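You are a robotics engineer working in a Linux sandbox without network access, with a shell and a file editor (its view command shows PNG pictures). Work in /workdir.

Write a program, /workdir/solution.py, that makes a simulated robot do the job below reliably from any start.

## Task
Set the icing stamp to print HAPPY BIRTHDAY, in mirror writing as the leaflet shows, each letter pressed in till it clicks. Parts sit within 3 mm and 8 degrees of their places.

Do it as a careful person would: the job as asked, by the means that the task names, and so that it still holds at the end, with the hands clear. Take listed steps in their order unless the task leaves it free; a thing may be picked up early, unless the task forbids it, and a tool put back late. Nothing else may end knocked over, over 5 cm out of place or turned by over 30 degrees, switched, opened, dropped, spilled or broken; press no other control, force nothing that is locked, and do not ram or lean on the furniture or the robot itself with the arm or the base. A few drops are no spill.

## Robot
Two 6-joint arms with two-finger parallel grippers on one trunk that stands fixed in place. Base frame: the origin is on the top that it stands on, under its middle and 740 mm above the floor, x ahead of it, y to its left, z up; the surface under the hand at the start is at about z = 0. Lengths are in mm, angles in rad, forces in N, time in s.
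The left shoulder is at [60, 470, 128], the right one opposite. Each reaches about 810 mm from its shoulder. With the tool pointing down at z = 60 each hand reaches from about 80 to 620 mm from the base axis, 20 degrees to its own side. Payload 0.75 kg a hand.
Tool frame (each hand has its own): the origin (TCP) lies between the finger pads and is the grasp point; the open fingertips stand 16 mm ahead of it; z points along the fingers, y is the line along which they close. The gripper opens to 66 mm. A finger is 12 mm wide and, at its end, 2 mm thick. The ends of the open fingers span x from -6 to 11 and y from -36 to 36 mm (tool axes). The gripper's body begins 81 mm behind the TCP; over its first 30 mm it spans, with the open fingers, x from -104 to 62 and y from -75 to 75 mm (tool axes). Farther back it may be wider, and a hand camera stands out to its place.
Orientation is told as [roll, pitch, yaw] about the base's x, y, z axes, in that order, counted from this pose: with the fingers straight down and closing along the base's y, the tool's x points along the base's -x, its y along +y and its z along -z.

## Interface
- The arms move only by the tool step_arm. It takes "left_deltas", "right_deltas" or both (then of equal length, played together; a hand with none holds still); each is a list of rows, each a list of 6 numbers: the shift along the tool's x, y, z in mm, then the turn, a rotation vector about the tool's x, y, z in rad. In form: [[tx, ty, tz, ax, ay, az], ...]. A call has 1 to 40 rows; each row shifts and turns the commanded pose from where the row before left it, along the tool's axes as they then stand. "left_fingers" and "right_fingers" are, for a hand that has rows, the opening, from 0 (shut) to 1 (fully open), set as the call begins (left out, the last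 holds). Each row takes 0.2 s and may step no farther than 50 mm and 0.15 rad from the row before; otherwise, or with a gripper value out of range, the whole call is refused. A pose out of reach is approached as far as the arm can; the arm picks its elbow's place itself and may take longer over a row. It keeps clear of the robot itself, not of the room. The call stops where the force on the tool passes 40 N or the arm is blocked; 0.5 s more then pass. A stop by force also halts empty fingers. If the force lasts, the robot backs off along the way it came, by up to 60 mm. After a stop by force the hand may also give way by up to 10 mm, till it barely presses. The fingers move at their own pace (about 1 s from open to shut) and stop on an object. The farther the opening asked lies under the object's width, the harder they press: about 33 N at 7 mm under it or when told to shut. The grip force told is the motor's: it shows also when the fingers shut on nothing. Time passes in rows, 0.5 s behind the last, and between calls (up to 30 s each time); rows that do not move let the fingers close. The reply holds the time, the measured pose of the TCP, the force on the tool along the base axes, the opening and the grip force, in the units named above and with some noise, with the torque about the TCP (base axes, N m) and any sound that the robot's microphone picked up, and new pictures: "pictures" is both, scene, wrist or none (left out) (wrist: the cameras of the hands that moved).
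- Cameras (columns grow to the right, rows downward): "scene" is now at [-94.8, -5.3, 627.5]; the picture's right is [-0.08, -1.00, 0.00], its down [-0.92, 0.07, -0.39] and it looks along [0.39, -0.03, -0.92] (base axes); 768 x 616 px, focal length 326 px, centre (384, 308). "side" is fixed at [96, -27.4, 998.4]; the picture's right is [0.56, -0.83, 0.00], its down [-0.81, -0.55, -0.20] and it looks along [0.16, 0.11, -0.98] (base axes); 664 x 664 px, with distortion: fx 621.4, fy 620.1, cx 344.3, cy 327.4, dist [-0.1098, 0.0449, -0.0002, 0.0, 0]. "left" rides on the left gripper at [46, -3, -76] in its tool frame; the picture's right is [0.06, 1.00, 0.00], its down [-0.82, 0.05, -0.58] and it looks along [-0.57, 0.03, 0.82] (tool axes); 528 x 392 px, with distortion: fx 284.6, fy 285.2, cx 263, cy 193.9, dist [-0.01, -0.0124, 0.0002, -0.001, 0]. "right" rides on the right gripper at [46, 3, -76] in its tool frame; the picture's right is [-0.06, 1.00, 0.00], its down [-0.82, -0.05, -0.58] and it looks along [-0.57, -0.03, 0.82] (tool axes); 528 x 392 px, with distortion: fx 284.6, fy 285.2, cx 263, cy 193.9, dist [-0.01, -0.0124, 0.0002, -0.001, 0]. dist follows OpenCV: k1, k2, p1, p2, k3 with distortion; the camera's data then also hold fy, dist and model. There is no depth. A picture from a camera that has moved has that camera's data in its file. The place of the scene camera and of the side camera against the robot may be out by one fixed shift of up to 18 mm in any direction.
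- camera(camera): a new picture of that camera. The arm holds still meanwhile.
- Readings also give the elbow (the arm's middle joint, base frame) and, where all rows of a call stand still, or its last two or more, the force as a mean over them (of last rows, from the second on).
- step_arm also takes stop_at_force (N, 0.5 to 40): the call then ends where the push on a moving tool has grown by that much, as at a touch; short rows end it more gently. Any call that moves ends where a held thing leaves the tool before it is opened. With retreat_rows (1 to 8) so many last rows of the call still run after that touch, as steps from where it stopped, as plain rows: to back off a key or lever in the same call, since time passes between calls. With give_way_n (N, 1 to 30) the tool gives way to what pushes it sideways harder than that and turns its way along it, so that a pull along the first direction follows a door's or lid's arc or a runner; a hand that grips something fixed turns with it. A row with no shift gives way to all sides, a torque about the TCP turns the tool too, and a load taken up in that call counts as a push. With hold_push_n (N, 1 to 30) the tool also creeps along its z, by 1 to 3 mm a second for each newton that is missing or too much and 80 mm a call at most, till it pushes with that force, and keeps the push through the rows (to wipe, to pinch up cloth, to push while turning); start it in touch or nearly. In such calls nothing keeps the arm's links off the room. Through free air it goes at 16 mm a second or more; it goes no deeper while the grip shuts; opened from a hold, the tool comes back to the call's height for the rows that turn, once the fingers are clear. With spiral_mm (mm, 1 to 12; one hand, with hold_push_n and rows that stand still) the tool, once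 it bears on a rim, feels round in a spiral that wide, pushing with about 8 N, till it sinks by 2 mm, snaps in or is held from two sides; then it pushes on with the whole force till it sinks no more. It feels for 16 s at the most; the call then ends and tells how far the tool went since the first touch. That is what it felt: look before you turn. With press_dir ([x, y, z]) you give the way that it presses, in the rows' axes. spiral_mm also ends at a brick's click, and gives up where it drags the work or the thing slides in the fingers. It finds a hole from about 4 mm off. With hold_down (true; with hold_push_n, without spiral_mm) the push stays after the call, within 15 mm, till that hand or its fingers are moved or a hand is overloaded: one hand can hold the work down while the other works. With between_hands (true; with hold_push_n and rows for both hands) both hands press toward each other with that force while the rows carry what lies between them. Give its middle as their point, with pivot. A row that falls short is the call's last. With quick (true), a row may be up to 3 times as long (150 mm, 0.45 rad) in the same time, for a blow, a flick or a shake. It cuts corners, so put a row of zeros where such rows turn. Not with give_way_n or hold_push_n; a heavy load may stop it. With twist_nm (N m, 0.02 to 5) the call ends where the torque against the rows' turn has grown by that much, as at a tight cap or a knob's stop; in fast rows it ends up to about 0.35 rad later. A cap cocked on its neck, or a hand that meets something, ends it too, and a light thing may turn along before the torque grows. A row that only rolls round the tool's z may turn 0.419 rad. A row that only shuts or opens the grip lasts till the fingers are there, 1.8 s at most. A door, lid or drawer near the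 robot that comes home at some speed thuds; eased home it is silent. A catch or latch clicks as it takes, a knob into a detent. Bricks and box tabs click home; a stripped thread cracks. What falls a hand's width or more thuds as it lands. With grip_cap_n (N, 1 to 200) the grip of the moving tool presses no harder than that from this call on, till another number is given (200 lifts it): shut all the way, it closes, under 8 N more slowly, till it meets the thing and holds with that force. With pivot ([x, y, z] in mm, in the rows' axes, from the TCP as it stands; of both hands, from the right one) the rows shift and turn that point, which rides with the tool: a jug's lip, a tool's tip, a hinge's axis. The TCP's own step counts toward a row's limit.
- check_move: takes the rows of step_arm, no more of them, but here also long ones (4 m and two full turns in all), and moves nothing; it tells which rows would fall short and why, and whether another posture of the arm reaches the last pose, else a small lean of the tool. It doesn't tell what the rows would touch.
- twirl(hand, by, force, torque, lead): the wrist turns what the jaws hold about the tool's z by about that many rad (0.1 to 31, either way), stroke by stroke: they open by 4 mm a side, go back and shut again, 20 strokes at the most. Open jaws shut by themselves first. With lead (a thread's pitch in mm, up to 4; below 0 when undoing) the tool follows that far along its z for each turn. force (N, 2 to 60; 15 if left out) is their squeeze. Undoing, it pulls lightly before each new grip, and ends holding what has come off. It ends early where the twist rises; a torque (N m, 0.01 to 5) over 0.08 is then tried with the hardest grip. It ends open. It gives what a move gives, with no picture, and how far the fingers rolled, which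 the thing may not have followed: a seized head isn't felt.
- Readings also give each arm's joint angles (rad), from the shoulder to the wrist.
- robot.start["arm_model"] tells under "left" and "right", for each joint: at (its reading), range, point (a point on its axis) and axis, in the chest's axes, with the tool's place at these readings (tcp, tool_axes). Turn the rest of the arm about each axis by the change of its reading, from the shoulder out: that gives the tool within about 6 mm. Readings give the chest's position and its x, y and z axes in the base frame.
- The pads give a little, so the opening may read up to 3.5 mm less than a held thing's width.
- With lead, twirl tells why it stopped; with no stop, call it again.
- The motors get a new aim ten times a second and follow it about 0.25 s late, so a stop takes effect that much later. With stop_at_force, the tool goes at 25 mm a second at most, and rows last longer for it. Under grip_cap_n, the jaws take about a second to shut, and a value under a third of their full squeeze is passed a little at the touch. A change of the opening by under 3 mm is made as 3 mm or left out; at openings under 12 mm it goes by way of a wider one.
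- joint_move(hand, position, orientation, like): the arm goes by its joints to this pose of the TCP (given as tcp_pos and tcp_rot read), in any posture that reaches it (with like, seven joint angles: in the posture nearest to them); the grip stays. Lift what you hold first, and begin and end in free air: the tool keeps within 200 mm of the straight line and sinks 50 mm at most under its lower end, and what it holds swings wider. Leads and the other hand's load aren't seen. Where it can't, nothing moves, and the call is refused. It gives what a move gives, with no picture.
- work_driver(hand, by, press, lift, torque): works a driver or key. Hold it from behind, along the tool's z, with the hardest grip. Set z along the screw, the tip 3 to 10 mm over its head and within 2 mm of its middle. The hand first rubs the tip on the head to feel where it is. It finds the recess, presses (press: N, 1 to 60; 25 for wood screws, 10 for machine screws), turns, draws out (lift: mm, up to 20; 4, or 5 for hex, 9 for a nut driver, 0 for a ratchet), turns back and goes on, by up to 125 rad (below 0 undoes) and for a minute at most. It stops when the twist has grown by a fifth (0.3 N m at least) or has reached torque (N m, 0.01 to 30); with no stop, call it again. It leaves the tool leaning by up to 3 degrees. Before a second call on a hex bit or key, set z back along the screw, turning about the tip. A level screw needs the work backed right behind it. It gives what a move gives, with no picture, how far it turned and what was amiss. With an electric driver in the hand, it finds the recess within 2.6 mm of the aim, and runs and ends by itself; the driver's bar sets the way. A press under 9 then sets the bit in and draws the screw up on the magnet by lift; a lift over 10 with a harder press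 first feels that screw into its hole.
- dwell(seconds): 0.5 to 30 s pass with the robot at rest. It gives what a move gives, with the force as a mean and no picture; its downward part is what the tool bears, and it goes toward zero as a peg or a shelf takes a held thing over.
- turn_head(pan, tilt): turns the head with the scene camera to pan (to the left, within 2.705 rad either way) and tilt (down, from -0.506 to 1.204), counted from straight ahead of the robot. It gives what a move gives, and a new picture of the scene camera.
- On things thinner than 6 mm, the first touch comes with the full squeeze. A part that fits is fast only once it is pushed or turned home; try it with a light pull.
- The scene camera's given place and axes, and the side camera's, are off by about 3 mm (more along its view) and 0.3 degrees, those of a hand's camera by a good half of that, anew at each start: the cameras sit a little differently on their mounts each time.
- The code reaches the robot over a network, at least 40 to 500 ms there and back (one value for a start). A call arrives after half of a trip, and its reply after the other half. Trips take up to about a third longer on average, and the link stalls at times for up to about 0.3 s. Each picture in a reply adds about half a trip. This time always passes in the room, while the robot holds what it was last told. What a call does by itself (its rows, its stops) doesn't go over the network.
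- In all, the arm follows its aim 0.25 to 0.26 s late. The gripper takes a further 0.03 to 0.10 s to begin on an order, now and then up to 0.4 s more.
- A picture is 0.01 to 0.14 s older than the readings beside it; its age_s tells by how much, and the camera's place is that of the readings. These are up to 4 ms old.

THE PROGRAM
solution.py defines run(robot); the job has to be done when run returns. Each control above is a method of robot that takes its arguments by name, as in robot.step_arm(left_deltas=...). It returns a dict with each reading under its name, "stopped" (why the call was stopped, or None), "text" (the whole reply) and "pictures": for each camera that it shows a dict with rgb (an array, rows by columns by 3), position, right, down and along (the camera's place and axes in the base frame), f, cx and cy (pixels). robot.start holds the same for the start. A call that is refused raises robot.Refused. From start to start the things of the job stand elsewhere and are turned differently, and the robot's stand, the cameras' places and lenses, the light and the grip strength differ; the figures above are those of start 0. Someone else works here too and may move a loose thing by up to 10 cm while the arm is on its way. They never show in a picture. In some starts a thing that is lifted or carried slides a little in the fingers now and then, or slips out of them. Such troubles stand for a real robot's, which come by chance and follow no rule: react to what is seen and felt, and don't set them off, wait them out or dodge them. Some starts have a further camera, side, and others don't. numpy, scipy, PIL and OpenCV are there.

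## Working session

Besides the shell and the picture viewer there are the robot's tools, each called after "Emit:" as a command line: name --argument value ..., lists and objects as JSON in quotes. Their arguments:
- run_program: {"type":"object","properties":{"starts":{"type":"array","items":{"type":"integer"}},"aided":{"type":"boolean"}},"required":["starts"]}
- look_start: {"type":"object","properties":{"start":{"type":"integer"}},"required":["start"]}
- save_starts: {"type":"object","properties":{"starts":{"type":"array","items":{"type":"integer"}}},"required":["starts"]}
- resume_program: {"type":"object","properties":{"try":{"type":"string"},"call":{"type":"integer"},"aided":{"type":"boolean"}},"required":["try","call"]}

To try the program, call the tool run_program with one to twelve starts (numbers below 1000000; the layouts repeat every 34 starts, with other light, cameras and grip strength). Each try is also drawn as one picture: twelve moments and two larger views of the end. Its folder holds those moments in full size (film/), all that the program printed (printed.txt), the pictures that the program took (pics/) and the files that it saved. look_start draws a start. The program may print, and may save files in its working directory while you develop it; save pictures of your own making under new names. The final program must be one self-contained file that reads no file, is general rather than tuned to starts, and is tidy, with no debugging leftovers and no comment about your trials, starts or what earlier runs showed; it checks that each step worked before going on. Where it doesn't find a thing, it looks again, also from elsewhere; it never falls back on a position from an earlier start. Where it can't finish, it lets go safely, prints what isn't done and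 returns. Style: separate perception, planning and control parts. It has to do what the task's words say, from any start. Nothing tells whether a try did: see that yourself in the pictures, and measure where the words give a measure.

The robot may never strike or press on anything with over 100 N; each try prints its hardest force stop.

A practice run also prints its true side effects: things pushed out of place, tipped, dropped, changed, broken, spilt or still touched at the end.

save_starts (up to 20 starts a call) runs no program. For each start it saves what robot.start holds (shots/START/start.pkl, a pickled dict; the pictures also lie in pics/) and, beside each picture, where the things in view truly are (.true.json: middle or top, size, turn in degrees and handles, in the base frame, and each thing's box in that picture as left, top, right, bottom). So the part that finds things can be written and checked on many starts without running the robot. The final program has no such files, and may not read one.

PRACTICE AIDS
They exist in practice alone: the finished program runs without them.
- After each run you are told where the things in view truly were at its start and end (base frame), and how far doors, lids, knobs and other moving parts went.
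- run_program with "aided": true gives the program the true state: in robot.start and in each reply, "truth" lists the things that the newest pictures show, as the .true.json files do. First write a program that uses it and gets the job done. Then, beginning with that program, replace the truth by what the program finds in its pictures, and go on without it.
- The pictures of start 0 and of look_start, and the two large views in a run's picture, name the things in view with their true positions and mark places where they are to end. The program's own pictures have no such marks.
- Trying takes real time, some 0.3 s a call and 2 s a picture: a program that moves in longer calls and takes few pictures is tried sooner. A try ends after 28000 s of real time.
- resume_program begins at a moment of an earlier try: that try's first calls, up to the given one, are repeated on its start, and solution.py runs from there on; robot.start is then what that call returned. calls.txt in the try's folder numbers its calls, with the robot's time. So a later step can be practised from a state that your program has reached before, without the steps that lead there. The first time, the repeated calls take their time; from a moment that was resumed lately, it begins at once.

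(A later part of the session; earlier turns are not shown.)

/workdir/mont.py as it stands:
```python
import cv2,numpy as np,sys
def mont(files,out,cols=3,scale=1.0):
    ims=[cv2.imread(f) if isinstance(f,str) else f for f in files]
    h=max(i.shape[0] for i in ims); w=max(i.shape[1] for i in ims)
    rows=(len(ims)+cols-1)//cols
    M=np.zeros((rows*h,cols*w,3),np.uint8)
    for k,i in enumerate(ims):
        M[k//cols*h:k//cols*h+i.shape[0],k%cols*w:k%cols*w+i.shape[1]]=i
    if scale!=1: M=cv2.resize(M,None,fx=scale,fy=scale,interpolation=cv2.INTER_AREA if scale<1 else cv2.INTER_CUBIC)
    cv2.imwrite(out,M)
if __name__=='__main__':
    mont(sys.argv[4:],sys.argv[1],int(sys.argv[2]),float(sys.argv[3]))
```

Emit:
run_program --starts '[59,60,61]' --aided true

```text
start 59: the program ran to its end; ended at 4016 s after 2241 calls; force stops 0; side effects: none; picture: runs/019_start59/film.png
truly, at the start (base frame, mm): icing stamp middle [323.0, 165.0, 17.0], turned -90.0 degrees; h-letter tile middle [400.0, -26.0, 8.0], turned -52.0 degrees; a-letter tile middle [204.0, 389.0, 8.0], turned -85.0 degrees; p-letter tile middle [121.0, 44.0, 8.0], turned 176.0 degrees; p-letter tile middle [414.0, 275.0, 8.0], turned 44.0 degrees; y-letter tile middle [269.0, -78.0, 8.0], turned -180.0 degrees; b-letter tile middle [135.0, 108.0, 8.0], turned 42.0 degrees; i-letter tile middle [108.0, -23.0, 8.0], turned 54.0 degrees; r-letter tile middle [230.0, 292.0, 8.0], turned -166.0 degrees; t-letter tile middle [448.0, 92.0, 8.0], turned 67.0 degrees; h-letter tile middle [140.0, -120.0, 8.0], turned 71.0 degrees; d-letter tile middle [247.0, 400.0, 8.0], turned -60.0 degrees; a-letter tile middle [206.0, 195.0, 8.0], turned -45.0 degrees; y-letter tile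 middle [308.0, 21.0, 8.0], turned -77.0 degrees; v-letter tile middle [227.0, 0.0, 11.0], turned 93.0 degrees; l-letter tile middle [354.0, -54.0, 11.0], turned -97.0 degrees
truly, at the end (base frame, mm): icing stamp middle [319.0, 175.0, 17.0], turned -87.0 degrees; h-letter tile middle [346.0, 130.0, 37.0], turned 93.0 degrees; a-letter tile middle [210.0, 196.0, 11.0], turned -85.0 degrees; p-letter tile middle [342.0, 199.0, 37.0], turned -86.0 degrees; p-letter tile middle [343.0, 176.0, 37.0], turned -87.0 degrees; y-letter tile middle [205.0, 73.0, 11.0], turned -56.0 degrees; b-letter tile middle [299.0, 93.0, 37.0], turned -87.0 degrees; i-letter tile middle [95.0, 166.0, 8.0], turned 163.0 degrees; r-letter tile middle [231.0, 291.0, 11.0], turned 44.0 degrees; t-letter tile middle [425.0, 165.0, 11.0], turned 76.0 degrees; h-letter tile middle [156.0, -18.0, 11.0], turned -18.0 degrees; d-letter tile middle [357.0, 356.0, 11.0], turned -60.0 degrees; a-letter tile middle [345.0, 153.0, 37.0], turned -87.0 degrees; y-letter tile middle [341.0, 222.0, 37.0], turned -87.0 degrees; roller handle middle [335.0, -460.0, 103.0], turned -90.0 degrees; e-letter tile middle [288.0, 354.0, 11.0], turned 85.0 degrees
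Setback: a tile is not where it was.
Setback: forced drop.
Setback: no tile is to be made out at [209. 202.].
Setback: forced drop.
Setback: the left arm was stopped: stopped in row 2 (left hand): the held thing left the tool; the commanded pose is now the measured one.
Setback: no tile is to be made out at [426. 274.].
seated 6 prints 67

start 60: the program ran to its end; ended at 3510 s after 2037 calls; force stops 1, the hardest at 40 N; side effects: stamp tile5 is still touched; picture: runs/019_start60/film.png
truly, at the start (base frame, mm): icing stamp middle [391.0, 120.0, 17.0], turned -107.0 degrees; h-letter tile middle [106.0, 314.0, 8.0], turned 5.0 degrees; a-letter tile middle [268.0, 430.0, 8.0], turned -10.0 degrees; p-letter tile middle [496.0, 250.0, 8.0], turned -161.0 degrees; p-letter tile middle [483.0, 385.0, 8.0], turned 114.0 degrees; y-letter tile middle [215.0, -27.0, 8.0], turned -19.0 degrees; b-letter tile middle [459.0, -41.0, 8.0], turned -157.0 degrees; i-letter tile middle [271.0, 155.0, 8.0], turned 170.0 degrees; r-letter tile middle [492.0, 461.0, 8.0], turned -137.0 degrees; t-letter tile middle [213.0, 163.0, 8.0], turned 9.0 degrees; h-letter tile middle [441.0, -104.0, 8.0], turned 127.0 degrees; d-letter tile middle [345.0, 299.0, 8.0], turned 93.0 degrees; a-letter tile middle [249.0, 91.0, 8.0], turned 13.0 degrees; y-letter tile middle [310.0, -72.0, 8.0], turned 134.0 degrees; v-letter tile middle [277.0, 0.0, 11.0], turned 93.0 degrees; l-letter tile middle [404.0, -54.0, 11.0], turned -97.0 degrees
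truly, at the end (base frame, mm): icing stamp middle [372.0, 129.0, 17.0], turned -121.0 degrees; h-letter tile middle [135.0, 173.0, 11.0], turned -116.0 degrees; a-letter tile middle [408.0, 391.0, 11.0], turned 50.0 degrees; p-letter tile middle [405.0, 137.0, 37.0], turned -122.0 degrees; p-letter tile middle [393.0, 117.0, 37.0], turned -122.0 degrees; y-letter tile middle [288.0, 429.0, 332.0], turned 174.0 degrees; b-letter tile middle [223.0, 32.0, 11.0], turned 143.0 degrees; i-letter tile middle [296.0, 155.0, 11.0], turned -130.0 degrees; r-letter tile middle [497.0, 392.0, 11.0], turned 42.0 degrees; t-letter tile middle [211.0, 158.0, 11.0], turned 49.0 degrees; h-letter tile middle [370.0, 77.0, 37.0], turned 58.0 degrees; d-letter tile middle [352.0, 281.0, 11.0], turned -144.0 degrees; a-letter tile middle [381.0, 97.0, 37.0], turned -121.0 degrees; y-letter tile middle [416.0, 157.0, 39.0], turned -122.0 degrees; roller handle middle [385.0, -460.0, 103.0], turned -90.0 degrees; e-letter tile middle [338.0, 354.0, 11.0], turned 85.0 degrees
Setback: the left arm has not arrived.
Setback: forced drop.
Setback: the fingers shut to 0 mm.
Setback: a tile is not where it was.
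Setback: a tile is not where it was.
Setback: a tile is not where it was.
seated 4 prints 70

start 61: the program ran to its end; ended at 3097 s after 2003 calls; force stops 0; side effects: none; picture: runs/019_start61/film.png
truly, at the start (base frame, mm): icing stamp middle [313.0, 168.0, 17.0], turned 29.0 degrees; h-letter tile middle [459.0, 341.0, 8.0], turned 169.0 degrees; a-letter tile middle [384.0, 349.0, 8.0], turned -85.0 degrees; p-letter tile middle [476.0, 4.0, 8.0], turned 142.0 degrees; p-letter tile middle [304.0, 302.0, 8.0], turned 29.0 degrees; y-letter tile middle [418.0, -147.0, 8.0], turned -53.0 degrees; b-letter tile middle [458.0, -57.0, 8.0], turned 15.0 degrees; i-letter tile middle [197.0, -119.0, 8.0], turned -113.0 degrees; r-letter tile middle [326.0, 3.0, 8.0], turned 45.0 degrees; t-letter tile middle [396.0, 398.0, 8.0], turned -105.0 degrees; h-letter tile middle [476.0, 76.0, 8.0], turned -150.0 degrees; d-letter tile middle [478.0, 477.0, 8.0], turned 51.0 degrees; a-letter tile middle [207.0, 311.0, 8.0], turned -97.0 degrees; y-letter tile middle [507.0, 151.0, 8.0], turned -18.0 degrees; roller handle middle [385.0, -460.0, 103.0], turned -90.0 degrees; zigzag ring middle [356.0, -588.0, 5.0], turned 90.0 degrees
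truly, at the end (base frame, mm): icing stamp middle [301.0, 178.0, 17.0], turned 25.0 degrees; h-letter tile middle [447.0, 354.0, 11.0], turned 140.0 degrees; a-letter tile middle [325.0, 294.0, 11.0], turned -175.0 degrees; p-letter tile middle [291.0, 199.0, 37.0], turned 25.0 degrees; p-letter tile middle [325.0, 218.0, 56.0], turned 25.0 degrees; y-letter tile middle [376.0, 11.0, 11.0], turned 42.0 degrees; b-letter tile middle [373.0, 98.0, 11.0], turned 16.0 degrees; i-letter tile middle [205.0, 0.0, 11.0], turned -143.0 degrees; r-letter tile middle [329.0, 55.0, 11.0], turned -137.0 degrees; t-letter tile middle [383.0, 401.0, 8.0], turned -27.0 degrees; h-letter tile middle [332.0, 219.0, 37.0], turned -155.0 degrees; d-letter tile middle [493.0, 405.0, 11.0], turned 22.0 degrees; a-letter tile middle [312.0, 209.0, 37.0], turned 25.0 degrees; y-letter tile middle [473.0, 227.0, 11.0], turned 76.0 degrees; roller handle middle [385.0, -460.0, 103.0], turned -90.0 degrees; e-letter tile middle [338.0, 354.0, 11.0], turned 85.0 degrees
Setback: forced drop.
Setback: no tile is to be made out at [365. 223.].
Setback: a tile is not where it was.
Setback: no tile is to be made out at [286. 226.].
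Setback: no tile is to be made out at [258. 252.].
Setback: forced drop.
seated 3 prints 70
```

```bash
cd /workdir && ls runs | tail -5 && for s in 59 60 61; do echo == $s; grep -nE "DROP|PRINT|fallen|SET|spots" runs/019_start$s/trace.txt | cut -c1-230 | head -45; done
```

```text
018_start57
018_start58
019_start59
019_start60
019_start61
== 59
2:[65] spots 19 [[281, 117, 'up'], [140, -118], [678, -99], [269, -78], [358, -54], [401, -27], [109, -21], [230, 0], [308, 20], [122, 46], [448, 92], [135, 108], [207, 196], [416, 276], [232, 294], [292, 356], [205, 390], [249, 4
3:[68]    inspect fallen (39, 63) [ 7.4  1.  42.8]
6:[74] PRINT Setback: a tile is not where it was.
7:[77] spots 19 [[140, -118], [678, -99], [269, -78], [358, -54], [401, -27], [109, -21], [230, 0], [308, 20], [122, 46], [448, 92], [135, 108], [207, 196], [416, 276], [232, 294], [292, 356], [205, 390], [249, 402], [678, 515]] [
8:[80]    inspect fallen (30, 42) [  8.4 -11.8  33. ]
137:[338] SET 0 H [328.2  14. ]
162:[363] SET 1 A [209.7 201.9]
167:[375] DROP 1 [1.7404048223816297, 0.17643710399364831, -20] [('a', [348.0, 165.0, 39.0], 165)]
168:[375] PRINT Setback: forced drop.
169:[378] spots 19 [[140, -118], [678, -99], [269, -78], [358, -54], [109, -21], [122, 46], [205, 390], [249, 402], [678, 515], [351, 166, 'up']] [495.2 151.5] [ 497.4 -458.4] stamp [323.1 166.4]
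170:[382]    inspect fallen (49, 49) [-3.3  0.5 38.1]
179:[412] PRINT Setback: no tile is to be made out at [209. 202.].
180:[415] spots 19 [[140, -118], [678, -99], [269, -78], [358, -54], [109, -21], [122, 46], [205, 390], [249, 402], [678, 515], [352, 324], [678, 531]] [495.3 151.5] [ 497.4 -458.4] stamp [323.1 166.4]
203:[466] SET 1 A [371.7 379.4]
228:[496] SET 2 P [426.1 273.1]
233:[508] DROP 2 [1.9772839776514832, -0.5292881382718266, -20] [('p', [341.0, 167.0, 40.0], 49)]
234:[508] PRINT Setback: forced drop.
235:[511] spots 19 [[140, -118], [678, -99], [269, -78], [358, -54], [109, -21], [122, 46], [205, 390], [249, 402], [678, 515], [678, 531], [339, 170, 'up']] [495.2 151.5] [ 497.4 -458.4] stamp [321.8 168.7]
236:[515]    inspect fallen (45, 49) [ 1.  -0.9 43.3]
242:[527] PRINT Setback: the left arm was stopped: stopped in row 2 (left hand): the held thing left the tool; the commanded pose is now the measured one.
243:[530] spots 19 [[140, -118], [678, -99], [269, -78], [358, -54], [109, -21], [122, 46], [426, 274], [205, 390], [249, 402], [678, 515], [678, 531]] [495.3 151.5] [ 497.4 -458.4] stamp [321.8 168.7]
244:[534]    inspect fallen (25, 28) [ 4.2  0.8 40.3]
263:[579] SET 2 P [207.7 197.8]
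290:[607] PRINT Setback: no tile is to be made out at [426. 274.].
291:[610] spots 17 [[140, -118], [678, -99], [269, -78], [358, -54], [109, -21], [122, 46], [205, 390], [249, 402], [678, 515], [678, 531]] [495.3 151.4] [ 497.4 -458.4] stamp [320.6 170.7]
318:[670] SET 3 P [137.4  53.6]
323:[682] DROP 3 [18.896591338427385, 17.458682771143522, 0.1833596463637882] []
324:[682] PRINT Setback: forced drop.
325:[685] spots 18 [[140, -118], [678, -99], [269, -78], [109, -21], [205, 390], [249, 402], [678, 515], [678, 531], [468, 243]] [495.3 151.5] [ 497.4 -458.4] stamp [320.6 170.7]
332:[695] PRINT Setback: a tile is not where it was.
333:[698] spots 18 [[140, -118], [678, -99], [269, -78], [109, -21], [138, 53], [205, 390], [249, 402], [678, 515], [678, 531]] [495.3 151.5] [ 497.4 -458.4] stamp [320.6 170.7]
351:[746] SET 3 P [423.2 286.2]
376:[776] SET 4 Y [202.3  73.6]
381:[792] DROP 4 [-15.135015247779782, -24.76463169022491, 4.9480471641387105] []
382:[792] PRINT Setback: forced drop.
383:[795] spots 18 [[140, -118], [678, -99], [269, -78], [109, -21], [138, 53], [205, 390], [249, 402], [678, 515], [678, 531], [329, 314]] [495.3 151.5] [ 497.4 -458.4] stamp [319.5 171. ]
401:[843] SET 4 Y [352.8 343.2]
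426:[866] SET 5 B [152.9 126.2]
428:[869] PRINT Setback: a tile is not where it was.
429:[872] spots 17 [[140, -118], [678, -99], [269, -78], [109, -21], [202, 74], [138, 53], [205, 390], [249, 402], [678, 515], [678, 531]] [495.3 151.5] [ 497.4 -458.4] stamp [319.4 171.4]
432:[878] PRINT Setback: no tile is to be made out at [202.  74.].
433:[881] spots 16 [[140, -118], [678, -99], [269, -78], [109, -21], [138, 53], [153, 126], [205, 390], [249, 402], [678, 515], [678, 531]] [495.2 151.5] [ 497.4 -458.4] stamp [319.4 171.4]
439:[886] SET 5 B [151.8 125.9]
441:[889] PRINT Setback: a tile is not where it was.
442:[892] spots 16 [[140, -118], [678, -99], [269, -78], [109, -21], [138, 53], [205, 390], [249, 402], [678, 515], [678, 531]] [495.3 151.5] [ 497.4 -458.4] stamp [319.4 171.4]
== 60
2:[66] spots 16 [[442, -99], [312, -67], [410, -48], [461, -35], [218, -23], [282, 4], [251, 97], [273, 161], [216, 169], [497, 257], [347, 304], [109, 320], [344, 360], [486, 391], [270, 437], [495, 468]] [547.  156.3] [ 549.4 -4
145:[409] PRINT Setback: the left arm has not arrived.
146:[412] spots 16 [[442, -99], [109, 320], [344, 360], [486, 391], [270, 437], [495, 468]] [546.9 156.3] [ 549.4 -456.1] stamp [391.2 125.8]
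169:[478] SET 0 H [172.2  92.8]
194:[508] SET 1 A [244.5  96.5]
199:[523] DROP 1 [-20.911657329306383, -15.378664466685283, 7.287219014466794] [('a', [379.0, 89.0, 40.0], 56)]
200:[523] PRINT Setback: forced drop.
201:[526] spots 16 [[172, 0], [109, 320], [344, 360], [486, 391], [270, 437], [495, 468], [377, 97, 'up']] [546.9 156.3] [ 549.4 -456.1] stamp [391.5 126.8]
202:[530]    inspect fallen (44, 44) [ 2.1 -2.  41.1]
207:[548] PRINT Setback: the fingers shut to 0 mm.
208:[551] spots 17 [[172, 0], [245, 97], [109, 320], [344, 360], [486, 391], [270, 437], [495, 468], [347, 111, 'up']] [547.  156.3] [ 549.4 -456.1] stamp [391.5 126.8]
209:[554]    inspect fallen (43, 45) [ 5.3  1.4 41.3]
216:[579]    inspect fallen (44, 63) [12.4 -1.7 44.6]
219:[589] PRINT Setback: a tile is not where it was.
220:[592] spots 17 [[172, 0], [245, 97], [109, 320], [344, 360], [486, 391], [270, 437], [495, 468], [316, 234]] [547.  156.3] [ 549.4 -456.1] stamp [391.5 126.8]
221:[595]    inspect fallen (41, 49) [ 6.8  9.5 41.9]
224:[603] PRINT Setback: a tile is not where it was.
225:[606] spots 18 [[172, 0], [245, 97], [109, 320], [344, 360], [486, 391], [270, 437], [495, 468], [316, 234], [380, 133, 'up']] [547.  156.3] [ 549.4 -456.1] stamp [391.5 126.8]
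226:[609]    inspect fallen (41, 63) [-7.   7.7 40.1]
229:[619] PRINT Setback: a tile is not where it was.
230:[622] spots 18 [[172, 0], [245, 97], [109, 320], [344, 360], [486, 391], [270, 437], [495, 468], [316, 234], [366, 119, 'up']] [547.  156.3] [ 549.4 -456.1] stamp [391.5 126.8]
231:[625]    inspect fallen (47, 49) [ 2.3  1.2 40.5]
234:[636] PRINT Setback: a tile is not where it was.
235:[639] spots 18 [[172, 0], [245, 97], [109, 320], [344, 360], [486, 391], [270, 437], [495, 468], [316, 234], [366, 119, 'up']] [547.  156.3] [ 549.4 -456.1] stamp [391.5 126.8]
236:[642]    inspect fallen (26, 28) [-5.4 -0.8 45.6]
241:[656] PRINT Setback: the fingers shut to 0 mm.
242:[659] spots 18 [[172, 0], [245, 97], [109, 320], [344, 360], [486, 391], [270, 437], [495, 468], [316, 234], [366, 119, 'up']] [546.9 156.3] [ 549.4 -456.1] stamp [391.5 126.8]
243:[662]    inspect fallen (26, 28) [ 1.1  3.4 48.5]
248:[678] PRINT Setback: the fingers shut to 0 mm.
249:[681] spots 18 [[172, 0], [245, 97], [109, 320], [344, 360], [486, 391], [270, 437], [495, 468], [316, 234], [374, 138, 'up']] [546.9 156.3] [ 549.4 -456.1] stamp [391.5 126.8]
272:[729] SET 1 A [243.2 218.3]
297:[756] SET 2 P [475.8 272. ]
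302:[769] DROP 2 [15.024024360973797, 7.309534618751243, 2.9114962118974557] []
303:[769] PRINT Setback: forced drop.
304:[772] spots 18 [[172, 0], [245, 97], [109, 320], [344, 360], [486, 391], [270, 437], [495, 468], [365, 123, 'up'], [374, 138, 'up'], [466, 119]] [547.  156.3] [ 549.4 -456.1] stamp [392.3 125.6]
307:[779] PRINT Setback: no tile is to be made out at [466. 119.].
308:[782] spots 17 [[172, 0], [245, 97], [476, 272], [109, 320], [344, 360], [486, 391], [270, 437], [495, 468], [365, 123, 'up'], [374, 138, 'up']] [546.9 156.3] [ 549.4 -456.1] stamp [392.3 125.6]
311:[788] PRINT Setback: no tile is to be made out at [245.  97.].
312:[791] spots 16 [[172, 0], [476, 272], [109, 320], [344, 360], [486, 391], [270, 437], [495, 468], [365, 123, 'up'], [374, 138, 'up']] [547.  156.3] [ 549.4 -456.1] stamp [392.3 125.6]
315:[797] PRINT Setback: no tile is to be made out at [476. 272.].
316:[800] spots 15 [[172, 0], [109, 320], [344, 360], [486, 391], [270, 437], [495, 468], [365, 123, 'up'], [374, 138, 'up']] [547.  156.3] [ 549.4 -456.1] stamp [392.3 125.6]
355:[865] SET 2 P [478.6 391.5]
420:[979]    inspect fallen (41, 49) [ -5.7 -11.   39.5]
421:[982]    inspect fallen (38, 49) [-1.7  0.3 49. ]
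424:[988] PRINT Setback: a tile is not where it was.
== 61
2:[65] spots 16 [[420, -153], [198, -124], [460, -63], [411, -58], [282, -4], [328, -3], [479, 0], [478, 70], [509, 145], [308, 297], [212, 306], [462, 337], [389, 344], [345, 351], [399, 392], [481, 471]] [549.2  86.3] [ 548.4 -4
84:[254] SET 0 H [423.2 107.6]
109:[280] SET 1 A [258.7 251.4]
114:[292] DROP 1 [8.508231038060707, 18.443631684933003, 8.921832667168742] []
115:[292] PRINT Setback: forced drop.
116:[295] spots 17 [[420, -153], [198, -124], [460, -63], [411, -58], [479, 0], [509, 145], [462, 337], [389, 344], [345, 351], [399, 392], [481, 471], [365, 223, 'up'], [288, 228]] [549.2  86.2] [ 548.4 -469.3] stamp [315.7 162. 
117:[299]    inspect fallen None 
118:[302]    inspect fallen None 
119:[302] PRINT Setback: no tile is to be made out at [365. 223.].
120:[305] spots 16 [[420, -153], [198, -124], [460, -63], [411, -58], [479, 0], [509, 145], [258, 252], [462, 337], [389, 344], [345, 351], [399, 392], [481, 471], [288, 228]] [549.2  86.2] [ 548.4 -469.3] stamp [315.7 162. ]
132:[320] PRINT Setback: a tile is not where it was.
133:[323] spots 17 [[420, -153], [198, -124], [460, -63], [411, -58], [479, 0], [509, 145], [258, 252], [462, 337], [389, 344], [345, 351], [399, 392], [481, 471], [256, 299]] [549.3  86.1] [ 548.4 -469.3] stamp [315.7 162. ]
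136:[329] PRINT Setback: no tile is to be made out at [286. 226.].
137:[332] spots 16 [[420, -153], [198, -124], [460, -63], [411, -58], [479, 0], [509, 145], [258, 252], [462, 337], [389, 344], [345, 351], [399, 392], [481, 471], [256, 299]] [549.3  86.2] [ 548.4 -469.3] stamp [315.7 162. ]
140:[338] PRINT Setback: no tile is to be made out at [258. 252.].
141:[341] spots 15 [[420, -153], [198, -124], [460, -63], [411, -58], [479, 0], [509, 145], [462, 337], [389, 344], [345, 351], [399, 392], [481, 471], [256, 299]] [549.3  86.2] [ 548.4 -469.3] stamp [315.7 162. ]
158:[377] SET 1 A [258.5 250.8]
183:[401] SET 2 P [311.2 295.5]
188:[413] DROP 2 [22.84852362412314, 11.034148783746211, 6.272498758902917] [('p', [324.0, 202.0, 60.0], 0)]
189:[413] PRINT Setback: forced drop.
190:[416] spots 14 [[420, -153], [198, -124], [460, -63], [411, -58], [479, 0], [509, 145], [462, 337], [389, 344], [345, 351], [399, 392], [481, 471]] [549.2  86.2] [ 548.4 -469.3] stamp [315.4 162.9]
193:[423] PRINT Setback: no tile is to be made out at [311. 296.].
194:[426] spots 13 [[420, -153], [198, -124], [460, -63], [411, -58], [479, 0], [509, 145], [462, 337], [389, 344], [345, 351], [399, 392], [481, 471]] [549.2  86.2] [ 548.4 -469.3] stamp [315.4 162.9]
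281:[629] SET 2 P [405.1  84.1]
321:[672] PRINT Setback: a tile is not where it was.
322:[675] spots 12 [[420, -153], [198, -124], [460, -63], [481, 471]] [549.1  86.3] [ 548.4 -469.3] stamp [314.6 163.3]
333:[692] PRINT Setback: a tile is not where it was.
334:[695] spots 12 [[420, -153], [198, -124], [460, -63], [481, 471]] [549.3  86.2] [ 548.4 -469.3] stamp [314.6 163.3]
489:[1097] SET 3 P None
490:[1100] spots 12 [[388, 396]] [549.2  86.2] [ 548.4 -469.3] stamp [314.6 163.3]
491:[1100] SET 3 P None
492:[1101] spots 13 [[388, 396], [365, 223, 'up']] [549.2  86.2] [ 548.4 -469.3] stamp [314.6 163.3]
493:[1102] spots 13 [[388, 396], [365, 223, 'up']] [549.2  86.2] [ 548.4 -469.3] stamp [314.6 163.3]
494:[1103] spots 13 [[388, 396], [365, 223, 'up']] [549.2  86.2] [ 548.4 -469.3] stamp [314.6 163.3]
495:[1104] spots 13 [[388, 396], [365, 223, 'up']] [549.2  86.2] [ 548.4 -469.3] stamp [314.6 163.3]
496:[1107]    inspect fallen None 
497:[1110]    inspect fallen None 
498:[1110] PRINT Setback: no tile is to be made out at [365. 223.].
499:[1113] spots 12 [[388, 396]] [549.6  86.2] [ 548.4 -469.3] stamp [314.6 163.3]
500:[1113] SET 3 P None
501:[1116] spots 14 [[388, 396], [240, 121, 'up'], [291, 167, 'up']] [549.6  86.2] [ 548.4 -469.3] stamp [314.6 163.3]
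505:[1119] spots 16 [[388, 396], [240, 121, 'up'], [291, 167, 'up'], [355, 146, 'up'], [340, -219]] [549.6  86.2] [ 548.4 -469.3] stamp [314.6 163.3]
508:[1122] spots 18 [[388, 396], [240, 121, 'up'], [291, 167, 'up'], [355, 146, 'up'], [340, -219], [313, 122, 'up'], [386, 206, 'up']] [549.6  86.2] [ 548.4 -469.3] stamp [314.6 163.3]
511:[1125] spots 19 [[388, 396], [240, 121, 'up'], [291, 167, 'up'], [355, 146, 'up'], [340, -219], [313, 122, 'up'], [386, 206, 'up'], [365, 183, 'up']] [549.6  86.2] [ 548.4 -469.3] stamp [314.6 163.3]
512:[1128] spots 19 [[388, 396], [240, 121, 'up'], [291, 167, 'up'], [355, 146, 'up'], [340, -219], [313, 122, 'up'], [386, 206, 'up'], [365, 183, 'up']] [549.6  86.2] [ 548.4 -469.3] stamp [314.6 163.3]
```

View /workdir/runs/019_start59/film.png

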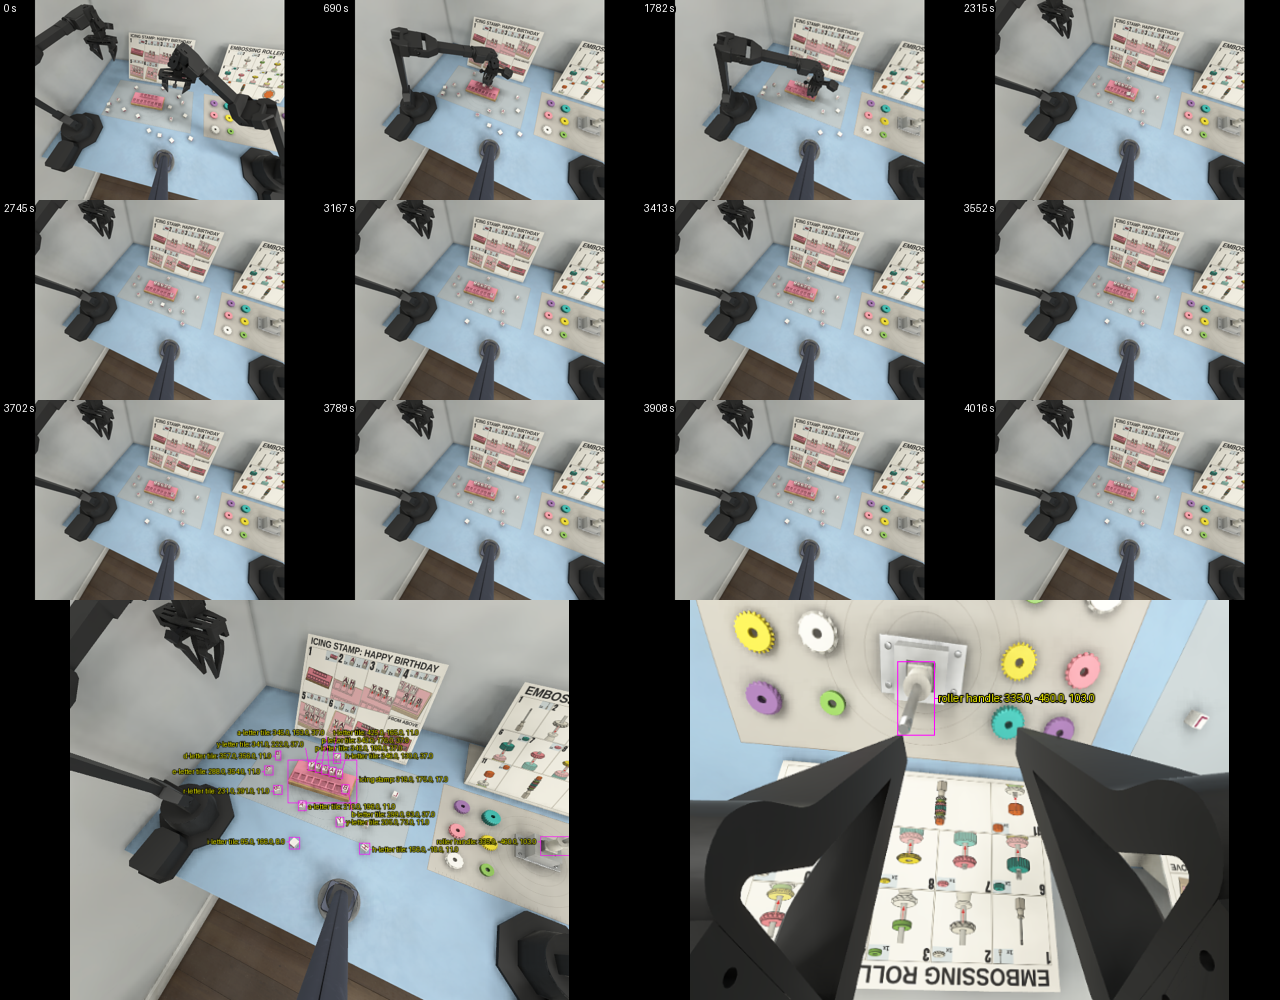

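```bash
cd /workdir && for s in 59 60 61; do echo == $s; grep -E "PRINT" runs/019_start$s/trace.txt | sed -E 's/^\[[0-9]+\] //; s/\[ *-?[0-9]+\. +-?[0-9]+\.\]/[]/' | cut -c1-150 | sort | uniq -c | sort -rn | head -8; done; grep -n -A14 Traceback runs/019_start59/trace.txt | head -40; sed -n 424,445p runs/019_start59/trace.txt | cut -c1-200
```

```text
== 59
     21 PRINT Setback: a tile is not where it was.
     19 PRINT Setback: no tile is to be made out at [].
     12 PRINT Setback: the fingers shut to 0 mm.
      6 PRINT Setback: forced drop.
      1 PRINT Setback: the left arm was stopped: stopped in row 3 (left hand): the held thing left the tool; the commanded pose is now the measured one.
      1 PRINT Setback: the left arm was stopped: stopped in row 2 (left hand): the held thing left the tool; the commanded pose is now the measured one.
      1 PRINT Not done: letter 9, T, is not set.
      1 PRINT Not done: letter 8, R, is not set.
== 60
     19 PRINT Setback: the fingers shut to 0 mm.
     17 PRINT Setback: a tile is not where it was.
     15 PRINT Setback: no tile is to be made out at [].
      4 PRINT Setback: the left arm has not arrived.
      4 PRINT Setback: forced drop.
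      1 PRINT Setback: the tile is not to be seen in the fingers.
      1 PRINT Setback: the left arm was stopped: stopped in row 3 (left hand): the held thing left the tool; the commanded pose is now the measured one.
      1 PRINT Not done: letter 9, T, is not set.
== 61
     29 PRINT Setback: a tile is not where it was.
     15 PRINT Setback: no tile is to be made out at [].
     14 PRINT Setback: the fingers shut to 0 mm.
      2 PRINT Setback: forced drop.
      1 PRINT Not done: letter 9, T, is not set.
      1 PRINT Not done: letter 8, R, is not set.
      1 PRINT Not done: letter 7, I, is not set.
      1 PRINT Not done: letter 6, B, is not set.
[864]      stamp at [319.4 171.4  -0.2] -88.7
[864]    read Y
[866] SET 5 B [152.9 126.2]
[869]    take tile None 
[869] PRINT Setback: a tile is not where it was.
[872] spots 17 [[140, -118], [678, -99], [269, -78], [109, -21], [202, 74], [138, 53], [205, 390], [249, 402], [678, 515], [678, 531]] [495.3 151.5] [ 497.4 -458.4] stamp [319.4 171.4]
[875]    inspect rest None 
[878]    inspect rest None 
[878] PRINT Setback: no tile is to be made out at [202.  74.].
[881] spots 16 [[140, -118], [678, -99], [269, -78], [109, -21], [138, 53], [153, 126], [205, 390], [249, 402], [678, 515], [678, 531]] [495.2 151.5] [ 497.4 -458.4] stamp [319.4 171.4]
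[884]    evidence [126.]
[884]    evidence [125.9]
[884]    inspect rest (62, 63) [-1.2 -0.3  9.3]
[884]    evidence [125.9 -14.8   0.   -5.4]
[884]    read B
[886] SET 5 B [151.8 125.9]
[889]    take tile None 
[889] PRINT Setback: a tile is not where it was.
[892] spots 16 [[140, -118], [678, -99], [269, -78], [109, -21], [138, 53], [205, 390], [249, 402], [678, 515], [678, 531]] [495.3 151.5] [ 497.4 -458.4] stamp [319.4 171.4]
[895]    evidence [114.4]
[895]    evidence [114.5]
[895]    inspect rest (28, 28) [ 0.8 -0.4  9.7]
```

```bash
cd /workdir && cat lib.py show.py show2.py; tail -40 runs/019_start59/trace.txt | cut -c1-200
```

```text
import glob as _g
for _f in sorted(_g.glob('/workdir/src/*.py')): exec(compile(open(_f).read(),_f,'exec'))
import pickle,json,glob,sys,time
from mont import mont
np.set_printoptions(linewidth=200,suppress=True,precision=2)
def tool_of(r,h): return frame(Rotation.from_euler('xyz',r[h+'_tcp_rot']).as_matrix()@TOOL_DOWN,r[h+'_tcp_pos'])
def draw_tile(v,pose,size=22,out=160,txt='',im=None,edges=None):
    c=v.project(pose[:3,3]);s=out/(2*size*v.scale_at(pose[:3,3]))
    M=np.array([[s,0,out/2-s*c[0]],[0,s,out/2-s*c[1]]]);im=cv2.warpAffine(v.rgb[...,::-1].astype(np.uint8),M,(out,out),flags=cv2.INTER_CUBIC)
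    f=lambda P:((v.project(apply(pose,P))-c)*s+out/2).round().astype(int)
    for e in edges or [tile_edges(v,pose)]:
        for p in f(e.points): cv2.circle(im,tuple(map(int,p)),1,(0,200,0),-1)
    a,b=f(np.array([[0,0,10],[0,0,18.]]));cv2.line(im,tuple(map(int,a)),tuple(map(int,b)),(255,0,0),1)
    cv2.putText(im,txt,(2,12),0,.42,(0,0,0),1);return im

def load_log(d):
    L=pickle.load(open(f'runs/{d}/log.pkl','rb'))
    files=[f for f in sorted(glob.glob(f'runs/{d}/pics/*.png'),key=lambda f:int(f.split('/')[-1].split('_')[0])) if not f.split('/')[-1].startswith('000') and (f.endswith('left.png') or f.endswith('right.png'))]
    for l,f in zip(L,files): l['file']=f
    if len(files)!=len(L): print('count',len(files),len(L))
    return {l['call']:l for l in L}
def view_of(l):
    p=dict(l['pic']);p['rgb']=cv2.imread(l['file'])[...,::-1].copy();return View(p,l['pose']@l['mount'])
def scene_pics(d):
    out=[]
    for f in sorted(glob.glob(f'runs/{d}/pics/*_scene.json'),key=lambda f:int(f.split('/')[-1].split('_')[0]))[1:]:
        p=json.load(open(f));p['rgb']=cv2.imread(f[:-4]+'png')[...,::-1].copy();out.append(p)
    return out
exec(open('lib.py').read())
ims=[]
for a in sys.argv[1:]:
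    d,cs=a.split(':');L=load_log(d)
    for c in cs.split(','):
        l=L[int(c)];v=view_of(l);im=cv2.resize(cv2.imread(l['file']),None,fx=1.5,fy=1.5,interpolation=cv2.INTER_CUBIC)
        for k,g,r in l['fits']:
            P=r if r is not None else g
            if P.ndim==1: pts=np.r_[P[:2],10][None]
            elif k=='stamp': pts=apply(P,np.vstack([np.zeros((1,3))]+[e.points for e in stamp_edges(v,P,l['seated'])]))
            else: pts=apply(P,tile_edges(v,P).points)
            for p in v.project(pts): cv2.circle(im,tuple(map(int,(p*1.5+.25).clip(-9,9999).round())),1,(0,220,0) if r is not None else (255,0,0),-1)
        im=im[:420,130:660].copy();cv2.putText(im,f"{c} {l['side'][0]} {l['where']}",(3,14),0,.5,(0,0,255));ims.append(im)
mont(ims,'v/a.png',min(3,len(ims)),1)
exec(open('lib.py').read())
ims=[]
for a in sys.argv[1:]:
    d,cs=a.split(':');L=load_log(d)
    for c in cs.split(','):
        l=L[int(c)];v=view_of(l)
        for k,g,r in l['fits']:
            if k=='stamp': continue
            P=r if r is not None else g if g.ndim==2 else frame(origin=(*g[:2],10))
            ims.append(draw_tile(v,P,26,240,f"{d[-2:]} {c} {l['where']} {r is not None}"))
mont(ims,'v/a.png',min(5,len(ims)),1)
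[2148]    inspect fallen (43, 49) [ 2.2 -4.6 44.9]
[2151] move [293.6 206.9] None ('left', 2.0, 's', array([424., 252.]))
[2155]    take tile None 
[2155] PRINT Setback: a tile is not where it was.
[2158] spots 19 [[297, 106, 'up'], [157, -19], [206, 73], [357, -53], [228, 1], [425, 166], [230, 291], [285, 355], [209, 196], [354, 358], [293, 186, 'up'], [100, 162], [347, 112, 'up'], [353, 85, 'u
[2161]    inspect fallen (40, 49) [-0.8  2.  39.2]
[2164] move [292.8 208.9] None ('left', 2.1, 's', array([424., 252.]))
[2167]    take tile None 
[2167] PRINT Setback: a tile is not where it was.
[2170] spots 19 [[297, 106, 'up'], [157, -19], [206, 73], [357, -53], [228, 1], [425, 166], [230, 291], [285, 355], [209, 196], [354, 358], [293, 186, 'up'], [100, 162], [347, 112, 'up'], [353, 85, 'u
[2173]    inspect fallen None 
[2176]    inspect fallen None 
[2176] PRINT Setback: no tile is to be made out at [278. 148.].
[2179] spots 18 [[297, 106, 'up'], [157, -19], [206, 73], [357, -53], [228, 1], [425, 166], [230, 291], [285, 355], [209, 196], [354, 358], [293, 186, 'up'], [100, 162], [347, 112, 'up'], [353, 85, 'u
[2182]    inspect fallen (39, 49) [-11.   -2.6  35.9]
[2185]    inspect fallen None 
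[2188]    inspect fallen None 
[2188] PRINT Setback: no tile is to be made out at [347. 112.].
[2191] spots 17 [[297, 106, 'up'], [157, -19], [206, 73], [357, -53], [228, 1], [425, 166], [230, 291], [285, 355], [209, 196], [354, 358], [293, 186, 'up'], [100, 162], [353, 85, 'up'], [293, 209, 'u
[2194]    inspect fallen (46, 49) [-8.8 -1.7 39.5]
[2197]    inspect fallen (41, 49) [ 2.3  9.  40.6]
[2210] move [299.5 115. ] None ('left', 4.6, 's', array([190., 126.]))
[2213]    take tile None 
[2213] PRINT Setback: a tile is not where it was.
[2216] spots 16 [[157, -19], [206, 73], [357, -53], [228, 1], [425, 166], [230, 291], [285, 355], [209, 196], [354, 358], [293, 186, 'up'], [100, 162], [353, 85, 'up'], [293, 209, 'up'], [286, 253, 'u
[2219]    inspect fallen (40, 47) [-0.4  4.  32.7]
[2219] move [299.1 119. ] None None
[2222]    inspect fallen (28, 28) [ 4.2  3.  35.2]
[2222] move [290.  256.5] None None
[2225]    inspect fallen (31, 49) [ 4.2  5.5 46.8]
[2236] move [356.8  91. ] None ('left', 10.8, 's', array([334.,  18.]))
[2239]    take tile None 
[2239] PRINT Setback: a tile is not where it was.
[2241] PRINT Not done: letter 7, I, is not set.
[2241] PRINT Not done: letter 8, R, is not set.
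[2241] PRINT Not done: letter 9, T, is not set.
[2241] PRINT Not done: letter 10, H, is not set.
[2241] PRINT Not done: letter 11, D, is not set.
[2241] PRINT Not done: letter 12, A, is not set.
[2241] PRINT Not done: letter 13, Y, is not set.
```

```bash
cd /workdir && rm -f v/a.png && python show.py 019_start59:68,869,875 019_start60:530,554,579,595,609,625 && grep -n "^\[5[2-9][0-9]\]" runs/019_start60/trace.txt | cut -c1-170 | grep -v spots | head -30
```

```text
198:[523]    reply camera None ['taken']
199:[523] DROP 1 [-20.911657329306383, -15.378664466685283, 7.287219014466794] [('a', [379.0, 89.0, 40.0], 56)]
200:[523] PRINT Setback: forced drop.
202:[530]    inspect fallen (44, 44) [ 2.1 -2.  41.1]
203:[539] move [379.5  94.7] None ('left', 4.5, 'U', array([298.,  90.]))
204:[542]    take tile (53, 57) [ 0.4 -0.7 -0.2  0.5 -1.2 -0.9]
205:[544]      settle (1.5,) 2 [-0.  -0.4  0.   0.1  0.1 -0.3]
206:[546]      settle (1.5,) 2 [ 0.  -0.2  0.5 -0.3 -0.2  2.5]
207:[548] PRINT Setback: the fingers shut to 0 mm.
209:[554]    inspect fallen (43, 45) [ 5.3  1.4 41.3]
210:[559] move [385.3  94.8] None ('left', 5.3, 'U', array([316., 234.]))
211:[562]    take tile (41, 50) [ 1.   0.4 -0.3 -0.2 -0.7  0.4]
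212:[565]      settle (1.5,) 3 [-0.   0.2  0.1  0.  -0.4  0.5]
213:[567]      settle (1.5,) 2 [-0.   0.2  0.  -0.1 -0.1 -0.5]
214:[573]      settle (2.0,) 2 [-0.2 -0.1 -0.2 -0.3  2.3  0.6]
215:[574]      settle (2.0,) 1 [ 0.2  0.1 -0.4 -0.6  0.7 -2.3]
216:[579]    inspect fallen (44, 63) [12.4 -1.7 44.6]
217:[586] move [359.1 109.3] None ('left', 8.6, 's', array([244., 216.]))
218:[589]    take tile None 
219:[589] PRINT Setback: a tile is not where it was.
221:[595]    inspect fallen (41, 49) [ 6.8  9.5 41.9]
```

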